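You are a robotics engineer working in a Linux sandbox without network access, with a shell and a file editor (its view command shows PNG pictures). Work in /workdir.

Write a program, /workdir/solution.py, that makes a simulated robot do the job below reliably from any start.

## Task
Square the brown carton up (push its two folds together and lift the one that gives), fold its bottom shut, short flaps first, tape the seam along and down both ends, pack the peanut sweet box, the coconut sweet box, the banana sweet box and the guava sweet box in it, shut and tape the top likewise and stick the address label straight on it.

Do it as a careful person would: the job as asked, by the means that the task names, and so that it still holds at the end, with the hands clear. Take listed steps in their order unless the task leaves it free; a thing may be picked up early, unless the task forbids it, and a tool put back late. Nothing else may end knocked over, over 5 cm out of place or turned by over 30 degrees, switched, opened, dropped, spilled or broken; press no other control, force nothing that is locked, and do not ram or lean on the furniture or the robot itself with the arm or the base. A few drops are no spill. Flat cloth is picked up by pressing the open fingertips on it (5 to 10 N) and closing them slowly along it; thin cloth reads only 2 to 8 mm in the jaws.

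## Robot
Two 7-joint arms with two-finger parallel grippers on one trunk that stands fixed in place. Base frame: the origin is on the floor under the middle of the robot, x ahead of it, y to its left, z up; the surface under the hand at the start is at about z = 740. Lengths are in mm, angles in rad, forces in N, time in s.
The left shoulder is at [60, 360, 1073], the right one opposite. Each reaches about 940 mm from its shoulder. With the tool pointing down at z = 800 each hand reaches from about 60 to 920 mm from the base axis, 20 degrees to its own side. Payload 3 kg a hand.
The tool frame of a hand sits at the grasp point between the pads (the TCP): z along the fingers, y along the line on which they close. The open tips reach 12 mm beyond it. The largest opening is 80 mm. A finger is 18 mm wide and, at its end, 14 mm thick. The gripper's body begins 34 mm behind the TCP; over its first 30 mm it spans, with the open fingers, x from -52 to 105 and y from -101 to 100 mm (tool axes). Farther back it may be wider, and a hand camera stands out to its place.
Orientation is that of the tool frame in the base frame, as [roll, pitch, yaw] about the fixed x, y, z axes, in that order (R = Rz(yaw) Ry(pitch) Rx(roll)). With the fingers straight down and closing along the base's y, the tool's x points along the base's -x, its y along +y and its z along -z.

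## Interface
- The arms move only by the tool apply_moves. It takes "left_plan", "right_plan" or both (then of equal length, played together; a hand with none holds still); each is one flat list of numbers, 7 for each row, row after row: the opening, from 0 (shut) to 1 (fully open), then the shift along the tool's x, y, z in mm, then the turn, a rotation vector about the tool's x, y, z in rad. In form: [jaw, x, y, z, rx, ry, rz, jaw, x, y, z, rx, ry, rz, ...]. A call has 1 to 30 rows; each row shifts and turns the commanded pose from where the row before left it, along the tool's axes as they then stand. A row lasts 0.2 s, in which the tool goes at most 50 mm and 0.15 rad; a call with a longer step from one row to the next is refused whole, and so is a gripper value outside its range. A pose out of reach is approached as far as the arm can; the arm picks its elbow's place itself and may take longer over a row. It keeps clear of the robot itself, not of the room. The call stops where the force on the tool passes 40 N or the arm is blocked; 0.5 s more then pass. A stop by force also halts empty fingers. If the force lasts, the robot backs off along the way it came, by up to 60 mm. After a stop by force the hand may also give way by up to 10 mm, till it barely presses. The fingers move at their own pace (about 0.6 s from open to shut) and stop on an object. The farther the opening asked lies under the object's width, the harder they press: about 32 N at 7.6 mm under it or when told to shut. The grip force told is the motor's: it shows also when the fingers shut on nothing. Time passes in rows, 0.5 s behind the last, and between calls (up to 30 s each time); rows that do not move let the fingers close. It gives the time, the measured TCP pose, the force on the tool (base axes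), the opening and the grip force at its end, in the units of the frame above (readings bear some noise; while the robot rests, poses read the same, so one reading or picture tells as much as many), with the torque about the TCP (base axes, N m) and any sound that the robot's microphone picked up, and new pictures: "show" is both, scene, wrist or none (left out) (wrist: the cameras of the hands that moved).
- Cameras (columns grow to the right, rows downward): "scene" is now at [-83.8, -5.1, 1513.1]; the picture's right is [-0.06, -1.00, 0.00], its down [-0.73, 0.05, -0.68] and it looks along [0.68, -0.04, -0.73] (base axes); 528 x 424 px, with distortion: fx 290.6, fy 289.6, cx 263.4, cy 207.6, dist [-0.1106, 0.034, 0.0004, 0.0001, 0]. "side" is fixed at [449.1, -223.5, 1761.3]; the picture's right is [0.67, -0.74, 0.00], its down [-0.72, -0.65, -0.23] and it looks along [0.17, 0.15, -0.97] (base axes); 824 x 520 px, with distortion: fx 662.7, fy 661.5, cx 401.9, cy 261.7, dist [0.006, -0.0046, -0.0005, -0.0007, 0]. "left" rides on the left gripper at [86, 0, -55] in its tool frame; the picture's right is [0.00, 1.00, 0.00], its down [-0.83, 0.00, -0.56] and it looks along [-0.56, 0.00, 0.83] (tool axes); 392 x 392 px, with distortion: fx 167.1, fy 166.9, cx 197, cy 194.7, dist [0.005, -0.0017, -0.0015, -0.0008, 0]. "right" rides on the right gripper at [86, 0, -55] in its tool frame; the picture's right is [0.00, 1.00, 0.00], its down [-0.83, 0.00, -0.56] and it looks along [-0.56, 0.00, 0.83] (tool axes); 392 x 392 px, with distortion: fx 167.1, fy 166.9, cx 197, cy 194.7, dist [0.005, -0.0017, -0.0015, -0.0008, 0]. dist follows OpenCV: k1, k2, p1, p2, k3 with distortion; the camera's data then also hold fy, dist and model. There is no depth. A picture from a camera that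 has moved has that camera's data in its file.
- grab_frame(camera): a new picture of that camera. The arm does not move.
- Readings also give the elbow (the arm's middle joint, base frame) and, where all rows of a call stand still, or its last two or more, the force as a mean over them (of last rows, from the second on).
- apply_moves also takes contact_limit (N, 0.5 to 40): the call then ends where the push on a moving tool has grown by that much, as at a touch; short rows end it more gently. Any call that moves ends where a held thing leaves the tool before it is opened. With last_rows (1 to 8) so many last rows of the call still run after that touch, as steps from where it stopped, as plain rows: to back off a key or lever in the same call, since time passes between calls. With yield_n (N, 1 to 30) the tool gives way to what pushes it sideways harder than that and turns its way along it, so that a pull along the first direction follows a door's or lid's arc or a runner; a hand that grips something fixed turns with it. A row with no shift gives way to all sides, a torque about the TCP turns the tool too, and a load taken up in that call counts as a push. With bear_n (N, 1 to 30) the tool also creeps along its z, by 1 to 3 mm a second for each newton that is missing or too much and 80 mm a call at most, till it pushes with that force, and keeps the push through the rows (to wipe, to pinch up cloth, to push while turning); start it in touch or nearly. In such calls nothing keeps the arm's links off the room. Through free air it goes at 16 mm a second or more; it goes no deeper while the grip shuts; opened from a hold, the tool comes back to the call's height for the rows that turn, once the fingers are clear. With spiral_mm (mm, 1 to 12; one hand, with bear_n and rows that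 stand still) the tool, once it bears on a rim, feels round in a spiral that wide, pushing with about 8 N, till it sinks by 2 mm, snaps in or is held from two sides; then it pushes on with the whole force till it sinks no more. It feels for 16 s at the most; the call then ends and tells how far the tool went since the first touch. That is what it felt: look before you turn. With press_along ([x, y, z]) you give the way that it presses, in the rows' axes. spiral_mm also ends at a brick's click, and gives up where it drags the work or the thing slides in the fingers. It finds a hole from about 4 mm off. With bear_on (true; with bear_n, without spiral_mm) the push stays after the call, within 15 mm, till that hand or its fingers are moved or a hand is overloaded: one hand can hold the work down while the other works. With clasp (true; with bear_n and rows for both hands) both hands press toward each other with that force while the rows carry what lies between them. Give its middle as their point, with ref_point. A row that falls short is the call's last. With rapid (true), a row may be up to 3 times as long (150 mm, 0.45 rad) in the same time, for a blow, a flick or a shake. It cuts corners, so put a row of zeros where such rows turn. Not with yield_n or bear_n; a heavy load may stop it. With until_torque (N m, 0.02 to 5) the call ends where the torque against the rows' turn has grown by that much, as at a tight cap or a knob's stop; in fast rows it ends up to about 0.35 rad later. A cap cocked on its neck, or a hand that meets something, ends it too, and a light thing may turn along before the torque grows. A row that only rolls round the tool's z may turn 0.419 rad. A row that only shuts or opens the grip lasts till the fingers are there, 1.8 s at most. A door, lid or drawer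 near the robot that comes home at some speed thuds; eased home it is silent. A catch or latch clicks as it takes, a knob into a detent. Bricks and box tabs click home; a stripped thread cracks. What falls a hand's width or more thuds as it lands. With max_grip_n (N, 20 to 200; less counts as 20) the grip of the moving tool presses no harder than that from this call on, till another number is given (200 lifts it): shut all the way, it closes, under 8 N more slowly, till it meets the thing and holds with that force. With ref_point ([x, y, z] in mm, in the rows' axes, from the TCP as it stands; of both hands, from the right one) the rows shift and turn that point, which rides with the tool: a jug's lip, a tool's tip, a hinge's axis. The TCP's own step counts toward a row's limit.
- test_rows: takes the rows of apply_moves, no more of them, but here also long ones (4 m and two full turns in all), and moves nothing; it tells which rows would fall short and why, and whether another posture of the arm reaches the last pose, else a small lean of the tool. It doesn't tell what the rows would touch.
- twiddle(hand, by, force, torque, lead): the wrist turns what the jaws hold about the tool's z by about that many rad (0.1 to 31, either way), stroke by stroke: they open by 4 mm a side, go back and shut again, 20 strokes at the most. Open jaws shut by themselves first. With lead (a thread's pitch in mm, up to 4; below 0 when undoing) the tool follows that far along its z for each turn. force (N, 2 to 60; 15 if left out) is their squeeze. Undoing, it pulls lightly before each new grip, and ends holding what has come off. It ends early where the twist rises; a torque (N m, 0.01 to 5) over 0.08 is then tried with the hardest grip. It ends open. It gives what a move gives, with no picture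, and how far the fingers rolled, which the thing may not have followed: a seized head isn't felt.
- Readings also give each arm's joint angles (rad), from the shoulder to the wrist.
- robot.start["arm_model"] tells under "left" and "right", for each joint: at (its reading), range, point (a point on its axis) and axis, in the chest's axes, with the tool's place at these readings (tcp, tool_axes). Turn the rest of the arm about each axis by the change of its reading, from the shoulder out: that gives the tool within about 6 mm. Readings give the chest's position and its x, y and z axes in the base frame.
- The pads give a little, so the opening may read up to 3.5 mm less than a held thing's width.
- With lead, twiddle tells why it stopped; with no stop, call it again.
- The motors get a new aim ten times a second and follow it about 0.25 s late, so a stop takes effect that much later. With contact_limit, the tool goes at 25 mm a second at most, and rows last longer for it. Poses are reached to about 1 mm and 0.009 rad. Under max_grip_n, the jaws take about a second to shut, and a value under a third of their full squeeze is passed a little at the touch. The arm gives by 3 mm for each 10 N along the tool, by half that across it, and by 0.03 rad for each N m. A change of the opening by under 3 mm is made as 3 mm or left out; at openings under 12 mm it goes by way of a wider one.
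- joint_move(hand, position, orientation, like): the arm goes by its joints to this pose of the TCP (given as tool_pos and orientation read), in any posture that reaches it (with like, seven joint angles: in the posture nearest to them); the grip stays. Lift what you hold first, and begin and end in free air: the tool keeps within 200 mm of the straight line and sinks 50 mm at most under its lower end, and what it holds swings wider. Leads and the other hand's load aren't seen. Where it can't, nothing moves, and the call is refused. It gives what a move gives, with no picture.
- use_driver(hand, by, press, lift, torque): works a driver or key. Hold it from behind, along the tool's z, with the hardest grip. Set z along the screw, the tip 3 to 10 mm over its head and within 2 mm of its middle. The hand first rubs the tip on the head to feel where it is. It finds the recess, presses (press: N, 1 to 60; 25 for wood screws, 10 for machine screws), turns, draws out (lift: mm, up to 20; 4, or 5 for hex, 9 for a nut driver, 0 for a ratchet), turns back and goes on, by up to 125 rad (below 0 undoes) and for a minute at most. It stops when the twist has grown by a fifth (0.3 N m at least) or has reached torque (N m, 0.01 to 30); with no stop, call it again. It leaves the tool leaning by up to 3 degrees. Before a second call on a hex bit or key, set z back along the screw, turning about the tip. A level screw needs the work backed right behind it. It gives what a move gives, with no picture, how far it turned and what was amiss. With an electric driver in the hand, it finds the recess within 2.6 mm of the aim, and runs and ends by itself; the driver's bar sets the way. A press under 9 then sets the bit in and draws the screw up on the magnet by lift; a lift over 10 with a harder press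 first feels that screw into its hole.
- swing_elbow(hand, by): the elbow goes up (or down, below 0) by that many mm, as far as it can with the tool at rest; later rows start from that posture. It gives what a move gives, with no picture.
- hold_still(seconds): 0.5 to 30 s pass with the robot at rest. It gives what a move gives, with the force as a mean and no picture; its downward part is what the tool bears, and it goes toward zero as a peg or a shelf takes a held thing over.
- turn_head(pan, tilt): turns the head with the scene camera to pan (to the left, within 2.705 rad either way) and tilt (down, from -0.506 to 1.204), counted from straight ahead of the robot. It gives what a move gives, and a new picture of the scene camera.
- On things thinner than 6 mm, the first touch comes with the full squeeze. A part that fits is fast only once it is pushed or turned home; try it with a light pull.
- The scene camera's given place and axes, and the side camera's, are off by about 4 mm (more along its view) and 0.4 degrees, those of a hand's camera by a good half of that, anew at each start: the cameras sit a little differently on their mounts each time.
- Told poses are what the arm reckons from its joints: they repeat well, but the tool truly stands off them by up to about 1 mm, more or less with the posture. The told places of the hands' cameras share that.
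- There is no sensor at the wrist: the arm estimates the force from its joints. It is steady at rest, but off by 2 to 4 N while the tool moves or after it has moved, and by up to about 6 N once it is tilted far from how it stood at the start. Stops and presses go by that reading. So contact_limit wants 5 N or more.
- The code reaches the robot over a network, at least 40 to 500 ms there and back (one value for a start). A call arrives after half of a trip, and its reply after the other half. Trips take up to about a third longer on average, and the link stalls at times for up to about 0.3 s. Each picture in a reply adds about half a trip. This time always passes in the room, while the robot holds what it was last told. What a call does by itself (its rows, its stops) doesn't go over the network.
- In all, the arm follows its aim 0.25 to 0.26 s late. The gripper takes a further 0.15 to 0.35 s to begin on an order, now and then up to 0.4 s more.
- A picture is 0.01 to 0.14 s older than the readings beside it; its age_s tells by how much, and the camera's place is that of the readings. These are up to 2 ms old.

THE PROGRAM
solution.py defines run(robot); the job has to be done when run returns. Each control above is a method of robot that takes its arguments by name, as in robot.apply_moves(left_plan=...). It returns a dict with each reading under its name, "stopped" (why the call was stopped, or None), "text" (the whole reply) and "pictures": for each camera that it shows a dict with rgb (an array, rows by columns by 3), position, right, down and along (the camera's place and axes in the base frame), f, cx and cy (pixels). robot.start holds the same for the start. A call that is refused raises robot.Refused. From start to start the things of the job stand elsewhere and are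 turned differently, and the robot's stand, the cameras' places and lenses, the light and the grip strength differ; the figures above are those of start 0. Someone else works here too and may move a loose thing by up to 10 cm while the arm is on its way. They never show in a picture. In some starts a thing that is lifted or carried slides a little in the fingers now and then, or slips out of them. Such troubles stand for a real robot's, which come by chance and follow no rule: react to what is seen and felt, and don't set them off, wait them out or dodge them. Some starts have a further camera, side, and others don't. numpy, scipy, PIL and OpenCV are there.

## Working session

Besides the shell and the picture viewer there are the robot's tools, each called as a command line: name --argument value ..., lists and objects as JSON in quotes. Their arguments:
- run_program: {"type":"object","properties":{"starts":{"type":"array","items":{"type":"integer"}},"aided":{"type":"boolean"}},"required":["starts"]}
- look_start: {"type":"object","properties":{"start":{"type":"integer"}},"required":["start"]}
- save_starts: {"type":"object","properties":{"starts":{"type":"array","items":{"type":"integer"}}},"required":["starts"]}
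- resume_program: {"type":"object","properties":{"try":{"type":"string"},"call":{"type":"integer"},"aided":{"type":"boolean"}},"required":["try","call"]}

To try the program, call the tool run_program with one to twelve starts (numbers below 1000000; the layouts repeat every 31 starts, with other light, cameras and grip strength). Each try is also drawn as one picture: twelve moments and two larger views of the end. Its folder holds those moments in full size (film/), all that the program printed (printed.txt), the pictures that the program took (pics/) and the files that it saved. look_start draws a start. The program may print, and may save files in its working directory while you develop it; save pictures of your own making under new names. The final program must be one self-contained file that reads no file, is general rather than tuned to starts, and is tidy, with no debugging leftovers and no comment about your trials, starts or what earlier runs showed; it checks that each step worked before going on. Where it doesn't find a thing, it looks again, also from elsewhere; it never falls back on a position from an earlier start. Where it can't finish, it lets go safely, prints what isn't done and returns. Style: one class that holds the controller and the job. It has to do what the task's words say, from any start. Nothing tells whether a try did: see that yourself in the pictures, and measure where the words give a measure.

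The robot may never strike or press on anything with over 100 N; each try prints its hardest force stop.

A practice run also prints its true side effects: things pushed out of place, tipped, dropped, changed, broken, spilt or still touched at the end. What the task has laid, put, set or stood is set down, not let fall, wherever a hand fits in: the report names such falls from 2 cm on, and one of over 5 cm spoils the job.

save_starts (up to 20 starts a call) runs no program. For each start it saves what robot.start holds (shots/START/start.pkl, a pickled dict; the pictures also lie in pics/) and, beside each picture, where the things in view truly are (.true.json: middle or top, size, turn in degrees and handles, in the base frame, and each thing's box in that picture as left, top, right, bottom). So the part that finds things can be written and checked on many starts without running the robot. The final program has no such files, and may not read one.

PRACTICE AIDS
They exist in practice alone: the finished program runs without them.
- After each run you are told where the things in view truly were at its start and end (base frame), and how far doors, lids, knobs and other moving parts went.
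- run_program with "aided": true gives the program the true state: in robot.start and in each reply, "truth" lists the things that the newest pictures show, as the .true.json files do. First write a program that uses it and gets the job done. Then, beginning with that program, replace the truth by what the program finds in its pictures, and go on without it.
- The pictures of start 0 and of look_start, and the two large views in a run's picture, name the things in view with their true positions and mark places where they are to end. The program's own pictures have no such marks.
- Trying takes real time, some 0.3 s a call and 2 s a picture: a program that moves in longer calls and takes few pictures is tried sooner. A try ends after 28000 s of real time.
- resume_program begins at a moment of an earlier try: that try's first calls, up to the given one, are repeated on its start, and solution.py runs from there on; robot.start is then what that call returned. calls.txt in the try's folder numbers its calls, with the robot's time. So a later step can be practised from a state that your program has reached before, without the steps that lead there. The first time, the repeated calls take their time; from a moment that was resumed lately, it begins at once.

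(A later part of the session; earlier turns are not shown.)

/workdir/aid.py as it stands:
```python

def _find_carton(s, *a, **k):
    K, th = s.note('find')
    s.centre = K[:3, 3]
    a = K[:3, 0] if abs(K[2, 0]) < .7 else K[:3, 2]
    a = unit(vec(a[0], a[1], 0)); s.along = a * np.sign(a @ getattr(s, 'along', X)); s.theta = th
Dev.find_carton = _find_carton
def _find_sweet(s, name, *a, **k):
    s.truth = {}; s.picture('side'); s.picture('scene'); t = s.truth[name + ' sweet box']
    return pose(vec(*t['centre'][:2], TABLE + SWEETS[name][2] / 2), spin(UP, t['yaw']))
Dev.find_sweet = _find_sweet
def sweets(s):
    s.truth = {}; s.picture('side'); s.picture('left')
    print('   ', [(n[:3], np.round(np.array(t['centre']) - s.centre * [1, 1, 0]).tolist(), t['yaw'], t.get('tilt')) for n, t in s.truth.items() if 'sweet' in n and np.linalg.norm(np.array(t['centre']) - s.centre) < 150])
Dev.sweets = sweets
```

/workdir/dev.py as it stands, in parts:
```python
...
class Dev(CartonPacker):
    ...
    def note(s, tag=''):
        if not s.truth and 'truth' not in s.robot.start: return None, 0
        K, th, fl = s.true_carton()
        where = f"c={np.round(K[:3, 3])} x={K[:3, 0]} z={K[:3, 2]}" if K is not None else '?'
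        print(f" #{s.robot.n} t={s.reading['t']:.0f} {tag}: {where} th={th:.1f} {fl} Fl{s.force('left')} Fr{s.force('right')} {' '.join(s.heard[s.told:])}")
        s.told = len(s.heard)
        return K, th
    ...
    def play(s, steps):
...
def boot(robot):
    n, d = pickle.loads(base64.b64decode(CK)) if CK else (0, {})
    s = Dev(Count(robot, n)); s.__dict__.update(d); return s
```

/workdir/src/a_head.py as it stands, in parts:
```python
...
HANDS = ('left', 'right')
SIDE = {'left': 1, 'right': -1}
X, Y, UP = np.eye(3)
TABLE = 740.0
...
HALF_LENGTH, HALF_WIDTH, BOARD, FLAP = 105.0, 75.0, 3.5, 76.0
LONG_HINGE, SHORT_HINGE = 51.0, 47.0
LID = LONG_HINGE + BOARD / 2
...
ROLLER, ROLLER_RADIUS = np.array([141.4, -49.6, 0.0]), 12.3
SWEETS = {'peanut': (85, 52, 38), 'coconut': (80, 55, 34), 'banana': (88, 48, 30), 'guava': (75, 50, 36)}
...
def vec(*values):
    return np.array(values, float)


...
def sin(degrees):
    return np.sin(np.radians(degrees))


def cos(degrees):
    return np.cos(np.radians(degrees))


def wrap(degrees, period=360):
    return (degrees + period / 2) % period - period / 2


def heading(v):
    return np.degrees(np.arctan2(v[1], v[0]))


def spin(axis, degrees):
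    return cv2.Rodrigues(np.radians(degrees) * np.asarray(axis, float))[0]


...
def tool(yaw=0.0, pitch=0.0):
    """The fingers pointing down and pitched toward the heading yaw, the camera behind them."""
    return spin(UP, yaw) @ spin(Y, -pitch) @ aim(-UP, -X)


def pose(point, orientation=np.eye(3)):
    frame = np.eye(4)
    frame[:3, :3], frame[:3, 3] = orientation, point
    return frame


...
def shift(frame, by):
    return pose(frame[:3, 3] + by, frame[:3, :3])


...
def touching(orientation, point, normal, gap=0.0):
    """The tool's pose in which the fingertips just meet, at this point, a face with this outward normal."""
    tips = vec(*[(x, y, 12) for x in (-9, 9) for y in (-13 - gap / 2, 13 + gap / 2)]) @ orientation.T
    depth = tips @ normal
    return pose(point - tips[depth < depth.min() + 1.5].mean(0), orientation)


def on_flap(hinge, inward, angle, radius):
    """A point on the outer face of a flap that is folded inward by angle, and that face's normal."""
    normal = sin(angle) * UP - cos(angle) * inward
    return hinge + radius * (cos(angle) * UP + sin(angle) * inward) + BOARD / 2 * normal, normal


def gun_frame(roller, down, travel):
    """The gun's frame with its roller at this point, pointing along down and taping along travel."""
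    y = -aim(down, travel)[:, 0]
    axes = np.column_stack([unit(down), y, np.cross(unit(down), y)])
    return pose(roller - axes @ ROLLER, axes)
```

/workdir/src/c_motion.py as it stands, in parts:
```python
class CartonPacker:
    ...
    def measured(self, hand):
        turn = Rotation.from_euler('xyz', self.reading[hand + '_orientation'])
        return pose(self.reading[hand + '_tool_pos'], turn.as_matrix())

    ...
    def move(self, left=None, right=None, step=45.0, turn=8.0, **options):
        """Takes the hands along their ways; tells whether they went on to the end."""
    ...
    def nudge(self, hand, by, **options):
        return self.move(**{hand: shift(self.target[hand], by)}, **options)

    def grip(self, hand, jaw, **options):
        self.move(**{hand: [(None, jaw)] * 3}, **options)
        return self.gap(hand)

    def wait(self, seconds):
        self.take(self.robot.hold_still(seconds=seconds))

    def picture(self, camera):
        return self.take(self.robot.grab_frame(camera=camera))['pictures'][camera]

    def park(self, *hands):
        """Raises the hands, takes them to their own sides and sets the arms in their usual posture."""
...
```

```bash
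cd /workdir
cat > src/g_pack.py <<'E'

    def put_sweet(self, name, end, base):
        """Lowers the held box into the far (end 1) or near (end -1) half of the carton, onto the height base."""
        width, height = SWEETS[name][1:]
        yaw = heading(self.along) - (0 if end > 0 else 180)
        on_floor = base < TABLE + 10
        orientation = tool(yaw, 6 if on_floor else 0)

        def at(out, z):
            return pose(vec(*(self.centre + end * out * self.along)[:2], z), orientation)

        out, low = (55, TABLE + 62) if on_floor else (45, base + height - 4)
        beside = pose(vec(self.centre[0], self.centre[1] + 200, 1000), tool(yaw / 3 - 30))
        self.move(left=[beside, at(40, 1000), at(40, 900)])
        self.move(left=[at(40, 862), at(out, 838)], step=15)
        self.move(left=at(out, low), step=5)
        self.note('down'); print(self.measured('left')[:3, 3]); self.sweets()
        self.grip('left', (width + 12) / 80)
        self.move(left=[at(out, 838), at(40, 862)], step=15)
        self.move(left=[at(40, 990), beside])
        self.sweets()

    def take_sweet(self, name, on_floor):
        length, width, height = SWEETS[name]
        box = self.find_sweet(name)
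        yaw = -70 + wrap(heading(box[:3, 0]) + 70, 180)
        offset, tilt = (length / 2 - 10, 28) if on_floor else (-7, 0)
        grasp = pose(box[:3, 3] + spin(UP, yaw) @ vec(offset, 0, height / 2 + 1), tool(yaw, -tilt))
        self.move(left=[(shift(grasp, 200 * UP), 0.95), shift(grasp, 30 * UP)])
        self.move(left=grasp, step=10)
        print('gap', self.grip('left', 0, max_grip_n=20))
        self.move(left=shift(grasp, (1000 - grasp[2, 3]) * UP))

    def pack(self):
        levels = {1: TABLE + 2 * BOARD, -1: TABLE + 2 * BOARD}
        for name, end in zip(SWEETS, (1, -1, 1, -1)):
            self.find_carton()
            self.take_sweet(name, levels[end] < TABLE + 10)
            self.put_sweet(name, end, levels[end])
            levels[end] += SWEETS[name][2]
        self.park('left')

E
cat > src/e_flaps.py <<'E'
    # ---------------------------------------------------------------- flaps and tape

    def fold_top_short_flaps(self):
        self.find_carton()
        outward = {'left': -self.along, 'right': self.along}

        def push(hand, angle, back=0):
            hinge = self.centre + (HALF_LENGTH + BOARD / 2) * outward[hand] + SHORT_HINGE * UP
            point, normal = on_flap(hinge, -outward[hand], angle, np.interp(angle, [0, 55, 85], [62, 55, 42]))
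            lean = 25 if hand == 'left' else np.interp(angle, [20, 80], [8, 20])
            return touching(tool(heading(-outward[hand]), lean), point + back * normal, normal)

        self.move(right=pose((self.centre[0] + 60, self.centre[1] - 200, 1040), tool(90)))
        self.move(**{h: [(shift(push(h, 0, 22), 90 * UP), 0.0), push(h, 0, 22), push(h, 0, 6)] for h in HANDS})
        self.move(**{h: [push(h, angle) for angle in range(0, 106, 15)] for h in HANDS}, step=6)
        self.note('shorts')
        self.wait(12)
        self.move(**{h: [push(h, 80), push(h, 60), push(h, 45, 10), shift(push(h, 45, 10), 110 * UP)] for h in HANDS}, step=20)
        self.move(left=shift(self.target['left'], 200 * Y), right=pose((self.centre[0] + 30, self.centre[1] - 200, 1040), tool(90)))

    def fold_long_flaps(self, opened):
        """The right hand keeps the short flaps down until the left long flap lies over them."""
        self.find_carton()
        across = np.cross(UP, self.along)

        def push(hand, angle, back=0):
            outward = SIDE[hand] * across
            hinge = self.centre + (HALF_WIDTH + BOARD / 2) * outward + LONG_HINGE * UP
            point, normal = on_flap(hinge, -outward, angle, np.interp(angle, [0, 25, 50, 80], [66, 64, 58, 50]))
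            return touching(tool(heading(-outward), 35), point + back * normal, normal, 48)

        def come(hand, back):
            ready = shift(push(hand, opened), back * SIDE[hand] * across)
            self.move(**{hand: [(shift(ready, 90 * UP), 0.6), ready]})

        holder = pose(self.centre - 44 * across + (SHORT_HINGE - 2) * UP, tool(heading(across)))
        self.move(right=[(shift(holder, 150 * UP), 1.0), shift(holder, 70 * UP)])
        self.move(right=holder, step=8)
        self.note('holder')
        come('left', 35)
        self.move(left=[push('left', angle) for angle in np.linspace(opened, 50, 8)], step=6)
        self.note('left 50')
        self.move(right=shift(holder, 140 * UP))
        self.note('holder out')
        come('right', 55)
        self.move(right=[push('right', angle) for angle in np.linspace(opened, 50, 8)], step=6)
        self.note('right 50')
        self.move(**{h: [push(h, angle) for angle in (60, 70, 80, 92)] for h in HANDS}, step=5)
        self.note('both')
        self.wait(8)
        self.move(**{h: [push(h, 70), push(h, 50), push(h, 35), shift(push(h, 35), 80 * UP)] for h in HANDS}, step=15)
        self.park(*HANDS)

    def hold_seam(self):
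        """The left hand presses both long flaps shut near the robot's end of the seam."""
        hold = touching(tool(heading(self.along), 25), self.centre - 65 * self.along + LID * UP, UP, 80)
        self.move(left=[(shift(hold, 130 * UP), 1.0), shift(hold, 70 * UP)])
        self.move(left=shift(hold, 8 * UP), step=8)
        self.grip('left', 0.3)
        self.move(left=shift(hold, -8 * UP), step=3)

    def take_gun(self):
        self.gun = self.find_gun()
        self.in_gun = pose((-40, -17.5, 7), tool(0, -20))
        grasp = self.gun @ self.in_gun
        self.move(right=[(shift(grasp, 200 * UP), 0.6), shift(grasp, 35 * UP)])
        self.move(right=grasp, step=10)
        print('gap', self.grip('right', 0, max_grip_n=200))
        self.move(right=[shift(grasp, 20 * UP)], step=10)
        self.move(right=self.gun_way()[1:])

    def gun_way(self):
        """From the gun's place to the right of the carton, where it points down."""
        grasp = self.gun @ self.in_gun
        beside = vec(600, min(self.centre[1] - 250, -450), 0)
        return [shift(grasp, 20 * UP), shift(grasp, 170 * UP),
                gun_frame(beside + vec(20, -100, 950), -Y, -X) @ self.in_gun,
                gun_frame(beside + vec(40, 60, self.centre[2] + 90), -UP, -X) @ self.in_gun]

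    def put_gun_back(self):
        self.move(right=self.gun_way()[::-1])
        self.move(right=shift(self.gun @ self.in_gun, UP), step=5)
        self.grip('right', 0.6)
        self.nudge('right', 80 * UP)
        self.park('right')

    def run_tape(self):
        """Rolls the tape up the far end, along the seam toward the robot and down the near end."""
        across, end = np.cross(UP, self.along), HALF_LENGTH + BOARD
        on_wall, on_lid = ROLLER_RADIUS - 9, ROLLER_RADIUS - 5.5

        def at(along, up, tilt):
            roller = self.centre + along * self.along + (LID + up) * UP
            down, travel = -sin(tilt) * self.along - cos(tilt) * UP, sin(tilt) * UP - cos(tilt) * self.along
            return gun_frame(roller, down, travel) @ self.in_gun

        corner = np.arange(0, 91, 15)
        self.move(right=[at(end + 35, 50, 10), at(end + 25, -50, 10)], step=30)
        self.move(right=at(end + on_wall, -50, 10), step=3)
        self.note('wall')
        self.move(right=[at(end + on_wall * cos(a), on_lid * sin(a), 10) for a in corner] + [at(40, on_lid, 10)], step=5)
        self.note('top')
        side = touching(tool(heading(-across), 30), self.centre + 58 * across + LID * UP, UP, 80)
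        lifted = shift(self.target['left'], 40 * UP)
        self.move(left=[lifted, shift(lifted, 120 * across), (shift(side, 40 * across + 40 * UP), 1.0), shift(side, 8 * UP)])
        self.move(left=shift(side, -9 * UP), step=3)
        way = [at(-30, on_lid, -10)] + [at(-end - on_wall * sin(a), on_lid * cos(a), -35 - a / 6) for a in corner]
        self.move(right=way + [at(-end - on_wall, -50, -50)], step=5)
        self.note('near')
        self.move(right=[at(-end - 25, -50, -50)], step=5)
        self.move(right=[at(-end - 28, 10, -45), at(-end, 90, -30)], left=[shift(side, 40 * UP), shift(side, 150 * across + 100 * UP)], step=25)
        self.note('off')

    def tape(self):
        self.find_carton()
        self.hold_seam()
        self.find_carton()
        self.take_gun()
        self.run_tape()
        self.park('left')
        self.put_gun_back()

E
cat >> aid.py <<'E'
def _find_gun(s, *a, **k):
    s.truth = {}; s.picture('side'); s.picture('scene'); t = s.truth['red tape gun']
    return pose(t['centre'], spin(UP, t['yaw']))
Dev.find_gun = _find_gun
E
cat > exp/f1.py <<'E'

def run(robot):
    s = boot(robot)
    s.play(['pack', 'fold_top_short_flaps', ('longs', lambda s: s.fold_long_flaps(-45)), 'tape'])
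E
./mk exp/f1.py 065 p1
```

```text
try 065_start22 call 353 ['353 461.9 s apply_moves\n']
```

resume_program --try "065_start22" --call 353 --aided true

```text
start 22: the program ran to its end; ended at 545 s after 90 calls; force stops 1, the hardest at 190 N; side effects: parcel label feed is still touched; picture: runs/066_start22/film.png
truly, at the start (base frame, mm): brown carton middle [556.0, -105.0, 742.0], turned -90.0 degrees; peanut sweet box middle [448.0, 73.0, 759.0], turned -55.0 degrees; brown carton inside top [512.0, -105.0, 818.0], turned -90.0 degrees; coconut sweet box middle [478.0, 246.0, 757.0], turned -126.0 degrees; banana sweet box middle [556.0, 143.0, 755.0], turned -169.0 degrees; guava sweet box middle [770.0, 1.0, 758.0], turned 15.0 degrees; address label middle [713.0, 110.0, 815.0], turned -90.0 degrees; brown carton back top flap middle [644.0, -256.0, 751.0], turned to 0.0 degrees (shut 90.0, open 0.0); brown carton back wall middle [555.0, -255.0, 751.0], turned to 178.0 degrees (shut 90.0, open 0.0); label feeder middle [746.0, 110.0, 777.0], turned -90.0 degrees; brown carton back bottom flap middle [466.0, -255.0, 751.0], turned to 0.0 degrees (shut 90.0, open 0.0); brown carton front top flap middle [645.0, -106.0, 742.0], turned to 0.0 degrees (shut 90.0, open 0.0); brown carton left top flap middle [641.0, -76.0, 748.0], turned to 0.0 degrees (shut 90.0, open 0.0); brown carton left wall middle [556.0, -75.0, 748.0], turned to 2.0 degrees (shut 90.0, open 0.0); brown carton front bottom flap middle [467.0, -105.0, 742.0], turned to 0.0 degrees (shut 90.0, open 0.0); red tape gun middle [614.0, -566.0, 769.0], turned 10.0 degrees
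truly, at the end (base frame, mm): brown carton middle [547.0, -145.0, 792.0], turned 2.0 degrees; peanut sweet box middle [611.0, -227.0, 766.0], turned 0.0 degrees; brown carton inside top [550.0, -222.0, 748.0], turned 2.0 degrees; coconut sweet box middle [501.0, -232.0, 764.0], turned -177.0 degrees; banana sweet box middle [605.0, -223.0, 800.0], turned -178.0 degrees; guava sweet box middle [770.0, 1.0, 758.0], turned 15.0 degrees; address label middle [713.0, 110.0, 815.0], turned -90.0 degrees; label feeder middle [746.0, 110.0, 777.0], turned -90.0 degrees; brown carton right wall middle [660.0, -218.0, 792.0], turned to 87.5 degrees (shut 90.0, open 0.0); brown carton right top flap middle [660.0, -217.0, 877.0], turned to 0.0 degrees (shut 90.0, open 0.0); brown carton front top flap middle [546.0, -120.0, 871.0], turned to -42.2 degrees (shut 90.0, open 0.0); brown carton back top flap middle [560.0, -324.0, 871.0], turned to -42.7 degrees (shut 90.0, open 0.0); brown carton right bottom flap middle [622.0, -221.0, 746.0], turned to 89.8 degrees (shut 90.0, open 0.0); brown carton front bottom flap middle [548.0, -183.0, 742.0], turned to 90.1 degrees (shut 90.0, open 0.0); brown carton left top flap middle [446.0, -226.0, 877.0], turned to 0.1 degrees (shut 90.0, open 0.0); leaflet middle [1004.0, -240.0, 873.0], turned -90.0 degrees
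truly, parts that move: brown carton back top flap turns from 90 (shut) to 0 (open) degrees: 0 at the start, -71.7 to 0 on the way, -42.7 at the end; brown carton back wall turns from 90 (shut) to 0 (open) degrees: 178 at the start, 92.5 to 178 on the way, 92.5 at the end; brown carton back bottom flap turns from 90 (shut) to 0 (open) degrees: 0 at the start, 0 to 90.2 on the way, 90.2 at the end; brown carton front top flap turns from 90 (shut) to 0 (open) degrees: 0 at the start, -65 to 0 on the way, -42.2 at the end; brown carton left top flap turns from 90 (shut) to 0 (open) degrees: 0 at the start, 0 to 0.1 on the way, 0.1 at the end; brown carton left wall turns from 90 (shut) to 0 (open) degrees: 2 at the start, 2 to 87.5 on the way, 87.5 at the end; brown carton front bottom flap turns from 90 (shut) to 0 (open) degrees: 0 at the start, 0 to 90.2 on the way, 90.1 at the end; brown carton right top flap turns from 90 (shut) to 0 (open) degrees: 0 at the start, 0 to 0 on the way, 0 at the end
STEP pack call 353 t 462
 #354 t=462 find: c=[ 555. -227.  792.] x=[ 1.    0.04 -0.  ] z=[0. 0. 1.] th=87.5 kB=90 kt=-43 ft=-42 lB=90 lt=0 rt=0 Fl[-0.3 -0.5 -2.7] Fr[-0.8  1.2 -0.5] 
gap 50.7
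 #371 t=478 down: c=[ 554. -227.  792.] x=[ 1.    0.04 -0.  ] z=[0. 0. 1.] th=87.5 kB=90 kt=-67 fB=90 ft=-65 lB=90 rB=90 rt=0 Fl[-3.   1.  21.9] Fr[-0.2  0.5 -0.6] 
[ 610.3 -226.5  818.8]
    [('pea', [40.0, -1.0, 784.0], 3.0, 34)]
    [('pea', [57.0, -3.0, 766.0], 0.0, 0)]
 #382 t=486 find: c=[ 554. -224.  792.] x=[1.   0.04 0.  ] z=[-0. -0.  1.] th=87.5 kt=-43 fB=90 ft=-42 lt=0 rB=90 rt=0 Fl[ 0.2 -0.8 -0.6] Fr[-0.1  0.6 -0.7] 
gap 53.8
 #399 t=506 down: c=[ 554. -225.  792.] x=[1.   0.04 0.  ] z=[-0. -0.  1.] th=87.5 kB=90 kt=-72 fB=90 ft=-63 lB=90 lt=0 rB=90 Fl[-0.9 -2.1 25.3] Fr[-0.5  0.9 -0.3] 
[ 500.8 -230.5  817.7]
    [('pea', [58.0, -6.0, 766.0], 0.0, 0), ('coc', [-38.0, -6.0, 787.0], -177.0, 33)]
    [('pea', [57.0, -3.0, 766.0], 0.0, 0), ('coc', [-53.0, -8.0, 764.0], -177.0, 0)]
 #410 t=515 find: c=[ 553. -222.  792.] x=[1.   0.04 0.  ] z=[-0. -0.  1.] th=87.5 kt=-43 fB=90 ft=-42 lt=0 rB=90 rt=0 Fl[ 0.4 -2.1 -1. ] Fr[-0.6  0.4  0.2] 
gap 47.2
 #427 t=533 down: c=[ 553. -222.  792.] x=[ 1.    0.04 -0.  ] z=[0. 0. 1.] th=87.5 kB=90 kt=-59 fB=90 ft=-56 lB=90 rB=90 rt=0 Fl[-0.6 -0.5 14.8] Fr[-1.1  0.8 -0.9] 
[ 598.9 -222.5  820.9]
    [('pea', [58.0, -5.0, 766.0], 0.0, 0), ('coc', [-52.0, -10.0, 764.0], -177.0, 0), ('ban', [52.0, -0.0, 804.0], -178.0, 0)]
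    [('pea', [58.0, -5.0, 766.0], 0.0, 0), ('coc', [-52.0, -10.0, 764.0], -177.0, 0), ('ban', [52.0, -1.0, 800.0], -178.0, 0)]
 #438 t=541 find: c=[ 553. -222.  792.] x=[1.   0.04 0.  ] z=[-0. -0.  1.] th=87.5 kt=-43 fB=90 ft=-42 lt=0 rB=90 rt=0 Fl[-0.6  0.4  0.2] Fr[-0.6  0.7 -0.5] 
TROUBLE stopped: stopped in row 10 (left hand): the force on the tool passed its limit at 190 N (the readings are from after the stop); the commanded pose is now the measured one
 #443 t=545 trouble: c=[ 553. -222.  792.] x=[1.   0.04 0.  ] z=[-0. -0.  1.] th=87.5 kt=-43 fB=90 ft=-42 lt=0 rB=90 rt=0 Fl[ 1.3 -1.4  1.6] Fr[-1.4  1.1 -0.7] 
left [762.2  -1.7 826.7] [0.576, 1.155, -0.194, 0.874, 0.185, 1.133, 0.682]
right [ 429.6 -460.2 1060.3] [-0.279, -0.499, 0.012, 2.599, 0.009, 1.038, -0.274]
```

```bash
cd /workdir && ls && wc -l src/*.py dev.py aid.py lib.py kin.py && cat mk
```

```text
__pycache__
aid.py
dev.py
dry.py
exp
kin.py
last.sh
lib.py
mk
mk.sh
mont.py
pics
runs
shots
solution.py
src
start0
t1.py
v
  110 src/a_head.py
  121 src/c_motion.py
  122 src/e_flaps.py
   55 src/f_late.py
   42 src/g_pack.py
    4 src/z_tail.py
   69 dev.py
   19 aid.py
  239 lib.py
   38 kin.py
  819 total
#!/usr/bin/env python3
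"""mk exp.py [runprefix checkpoint]  -> solution.py (dev build);  mk final -> tidy build"""
import sys, glob, pickle, base64, py_compile
src = ''.join(open(f).read() for f in sorted(glob.glob('src/*.py')))
if sys.argv[1] != 'final':
    src += open('dev.py').read() + open('aid.py').read() + open(sys.argv[1]).read()
    if len(sys.argv) > 2:
        d = glob.glob('runs/%s*' % sys.argv[2])[0]; ck = pickle.load(open(d + '/ck.pkl', 'rb'))
        n, st = ck[sys.argv[3]]
        print('try', d[5:], 'call', n, [l for l in open(d + '/calls.txt') if l.split() and l.split()[0] == str(n)])
        src += '\nCK = %r\n' % base64.b64encode(pickle.dumps((n, st)))
open('solution.py', 'w').write(src); py_compile.compile('solution.py', doraise=True)
```

```bash
cd /workdir && cat src/a_head.py src/c_motion.py
```

```text
"""Square, close, tape, pack and label a carton with two arms.

Lengths are in mm, forces in N and angles in degrees; poses are 4 x 4 matrices in the base frame.
"""
import cv2
import numpy as np
from scipy.spatial.transform import Rotation

HANDS = ('left', 'right')
SIDE = {'left': 1, 'right': -1}
X, Y, UP = np.eye(3)
TABLE = 740.0

# The carton: half its inner length and width, the board, the flaps and their hinges' distance from its middle.
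HALF_LENGTH, HALF_WIDTH, BOARD, FLAP = 105.0, 75.0, 3.5, 76.0
LONG_HINGE, SHORT_HINGE = 51.0, 47.0
LID = LONG_HINGE + BOARD / 2

# The tape gun in its own frame: the roller's middle and radius, and where the handle is taken.
ROLLER, ROLLER_RADIUS = np.array([141.4, -49.6, 0.0]), 12.3

SWEETS = {'peanut': (85, 52, 38), 'coconut': (80, 55, 34), 'banana': (88, 48, 30), 'guava': (75, 50, 36)}


class Trouble(Exception):
    """A step did not work."""


def vec(*values):
    return np.array(values, float)


def unit(v):
    return np.asarray(v, float) / np.linalg.norm(v)


def sin(degrees):
    return np.sin(np.radians(degrees))


def cos(degrees):
    return np.cos(np.radians(degrees))


def wrap(degrees, period=360):
    return (degrees + period / 2) % period - period / 2


def heading(v):
    return np.degrees(np.arctan2(v[1], v[0]))


def spin(axis, degrees):
    return cv2.Rodrigues(np.radians(degrees) * np.asarray(axis, float))[0]


def aim(z, x):
    """The orientation with this z axis and its x axis as near to x as can be."""
    z = unit(z)
    x = unit(x - z * (x @ z))
    return np.column_stack([x, np.cross(z, x), z])


def tool(yaw=0.0, pitch=0.0):
    """The fingers pointing down and pitched toward the heading yaw, the camera behind them."""
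    return spin(UP, yaw) @ spin(Y, -pitch) @ aim(-UP, -X)


def pose(point, orientation=np.eye(3)):
    frame = np.eye(4)
    frame[:3, :3], frame[:3, 3] = orientation, point
    return frame


def place(frame, points):
    return np.asarray(points, float) @ frame[:3, :3].T + frame[:3, 3]


def shift(frame, by):
    return pose(frame[:3, 3] + by, frame[:3, :3])


def turn_about(frame, point, axis, degrees):
    rotation = spin(axis, degrees)
    return pose(point + rotation @ (frame[:3, 3] - point), rotation @ frame[:3, :3])


def turn_between(a, b):
    return Rotation.from_matrix(a[:3, :3].T @ b[:3, :3]).as_rotvec()


def touching(orientation, point, normal, gap=0.0):
    """The tool's pose in which the fingertips just meet, at this point, a face with this outward normal."""
    tips = vec(*[(x, y, 12) for x in (-9, 9) for y in (-13 - gap / 2, 13 + gap / 2)]) @ orientation.T
    depth = tips @ normal
    return pose(point - tips[depth < depth.min() + 1.5].mean(0), orientation)


def on_flap(hinge, inward, angle, radius):
    """A point on the outer face of a flap that is folded inward by angle, and that face's normal."""
    normal = sin(angle) * UP - cos(angle) * inward
    return hinge + radius * (cos(angle) * UP + sin(angle) * inward) + BOARD / 2 * normal, normal


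def gun_frame(roller, down, travel):
    """The gun's frame with its roller at this point, pointing along down and taping along travel."""
    y = -aim(down, travel)[:, 0]
    axes = np.column_stack([unit(down), y, np.cross(unit(down), y)])
    return pose(roller - axes @ ROLLER, axes)


class CartonPacker:
    """The controller and the job."""

    def __init__(self, robot):
        self.robot = robot
        self.reading = {}
        self.heard = []
        self.take(robot.start)
        self.target = {hand: self.measured(hand) for hand in HANDS}
        self.jaw = {hand: 1.0 for hand in HANDS}

    # ---------------------------------------------------------------- moving

    def take(self, reply):
        self.reading.update(reply)
        if reply.get('heard'):
            self.heard += [sound.strip() for sound in str(reply['heard']).split(',')]
        return reply

    def measured(self, hand):
        turn = Rotation.from_euler('xyz', self.reading[hand + '_orientation'])
        return pose(self.reading[hand + '_tool_pos'], turn.as_matrix())

    def force(self, hand):
        return np.array(self.reading[hand + '_contact_force'])

    def gap(self, hand):
        return self.reading[hand + '_finger_gap']

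    def interpolate(self, ways, step, turn):
        """Cuts ways of poses or (pose, opening) pairs, played together, into rows of (pose, opening)."""
        now = {hand: (self.target[hand], self.jaw[hand]) for hand in ways}
        rows = {hand: [] for hand in ways}
        for index in range(max(map(len, ways.values()))):
            goals, count = {}, 1
            for hand, way in ways.items():
                entry = way[min(index, len(way) - 1)]
                goal, jaw = entry if isinstance(entry, tuple) else (entry, now[hand][1])
                start = now[hand][0]
                goal = start if goal is None else goal
                goals[hand] = (start, goal[:3, 3] - start[:3, 3], turn_between(start, goal), jaw)
                count = max(count, np.linalg.norm(goals[hand][1]) / step,
                            np.degrees(np.linalg.norm(goals[hand][2])) / turn)
                now[hand] = (goal, jaw)
            count = int(np.ceil(count - 1e-6))
            for hand, (start, travel, rotation, jaw) in goals.items():
                for part in np.arange(1, count + 1) / count:
                    turned = start[:3, :3] @ cv2.Rodrigues(rotation * part)[0]
                    rows[hand].append((pose(start[:3, 3] + travel * part, turned), jaw))
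        return rows

    def plans(self, rows):
        plans = {}
        for hand, sequence in rows.items():
            before, numbers = self.target[hand], []
            for frame, jaw in sequence:
                travel = before[:3, :3].T @ (frame[:3, 3] - before[:3, 3])
                numbers += [jaw, *travel, *turn_between(before, frame)]
                before = frame
            plans[hand + '_plan'] = [float(number) for number in numbers]
        return plans

    @staticmethod
    def ways(left, right):
        given = {'left': left, 'right': right}
        return {hand: way if isinstance(way, list) else [way] for hand, way in given.items() if way is not None}

    def falls_short(self, plans):
        text = self.robot.test_rows(**plans)['text']
        return text if 'fall short' in text else None

    def reachable(self, left=None, right=None):
        rows = self.interpolate(self.ways(left, right), 2000, 100)
        return not self.falls_short(self.plans(rows))

    def move(self, left=None, right=None, step=45.0, turn=8.0, **options):
        """Takes the hands along their ways; tells whether they went on to the end."""
        rows = self.interpolate(self.ways(left, right), step, turn)
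        for first in range(0, len(next(iter(rows.values()))), 30):
            batch = {hand: sequence[first:first + 30] for hand, sequence in rows.items()}
            plans = self.plans(batch)
            short = self.falls_short(plans)
            if short:
                raise Trouble('out of reach: ' + short)
            reply = self.take(self.robot.apply_moves(**plans, **options))
            for hand, sequence in batch.items():
                self.target[hand], self.jaw[hand] = sequence[-1]
            if reply['stopped']:
                self.target.update({hand: self.measured(hand) for hand in batch})
                if 'contact_limit' in options:
                    return False
                raise Trouble('stopped: ' + str(reply['stopped']))
        return True

    def nudge(self, hand, by, **options):
        return self.move(**{hand: shift(self.target[hand], by)}, **options)

    def grip(self, hand, jaw, **options):
        self.move(**{hand: [(None, jaw)] * 3}, **options)
        return self.gap(hand)

    def wait(self, seconds):
        self.take(self.robot.hold_still(seconds=seconds))

    def picture(self, camera):
        return self.take(self.robot.grab_frame(camera=camera))['pictures'][camera]

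    def park(self, *hands):
        """Raises the hands, takes them to their own sides and sets the arms in their usual posture."""
        ways = {}
        for hand in hands:
            lifted = shift(self.target[hand], max(0, 1020 - self.target[hand][2, 3]) * UP)
            ways[hand] = [lifted, pose((430, 400 * SIDE[hand] - 60, 1060), tool())]
        self.move(**ways)
        for hand in hands:
            usual = vec(0.15 * SIDE[hand] - 0.15, -0.5, 0, 2.6, 0, 1.05, 0.15 * SIDE[hand] - 0.15)
            if np.abs(self.reading[hand + '_joint angles'] - usual).max() > 0.5:
                self.take(self.robot.joint_move(hand=hand, position=self.target[hand][:3, 3].tolist(),
                                                orientation=[np.pi, 0.0, np.pi], like=usual.tolist()))
```

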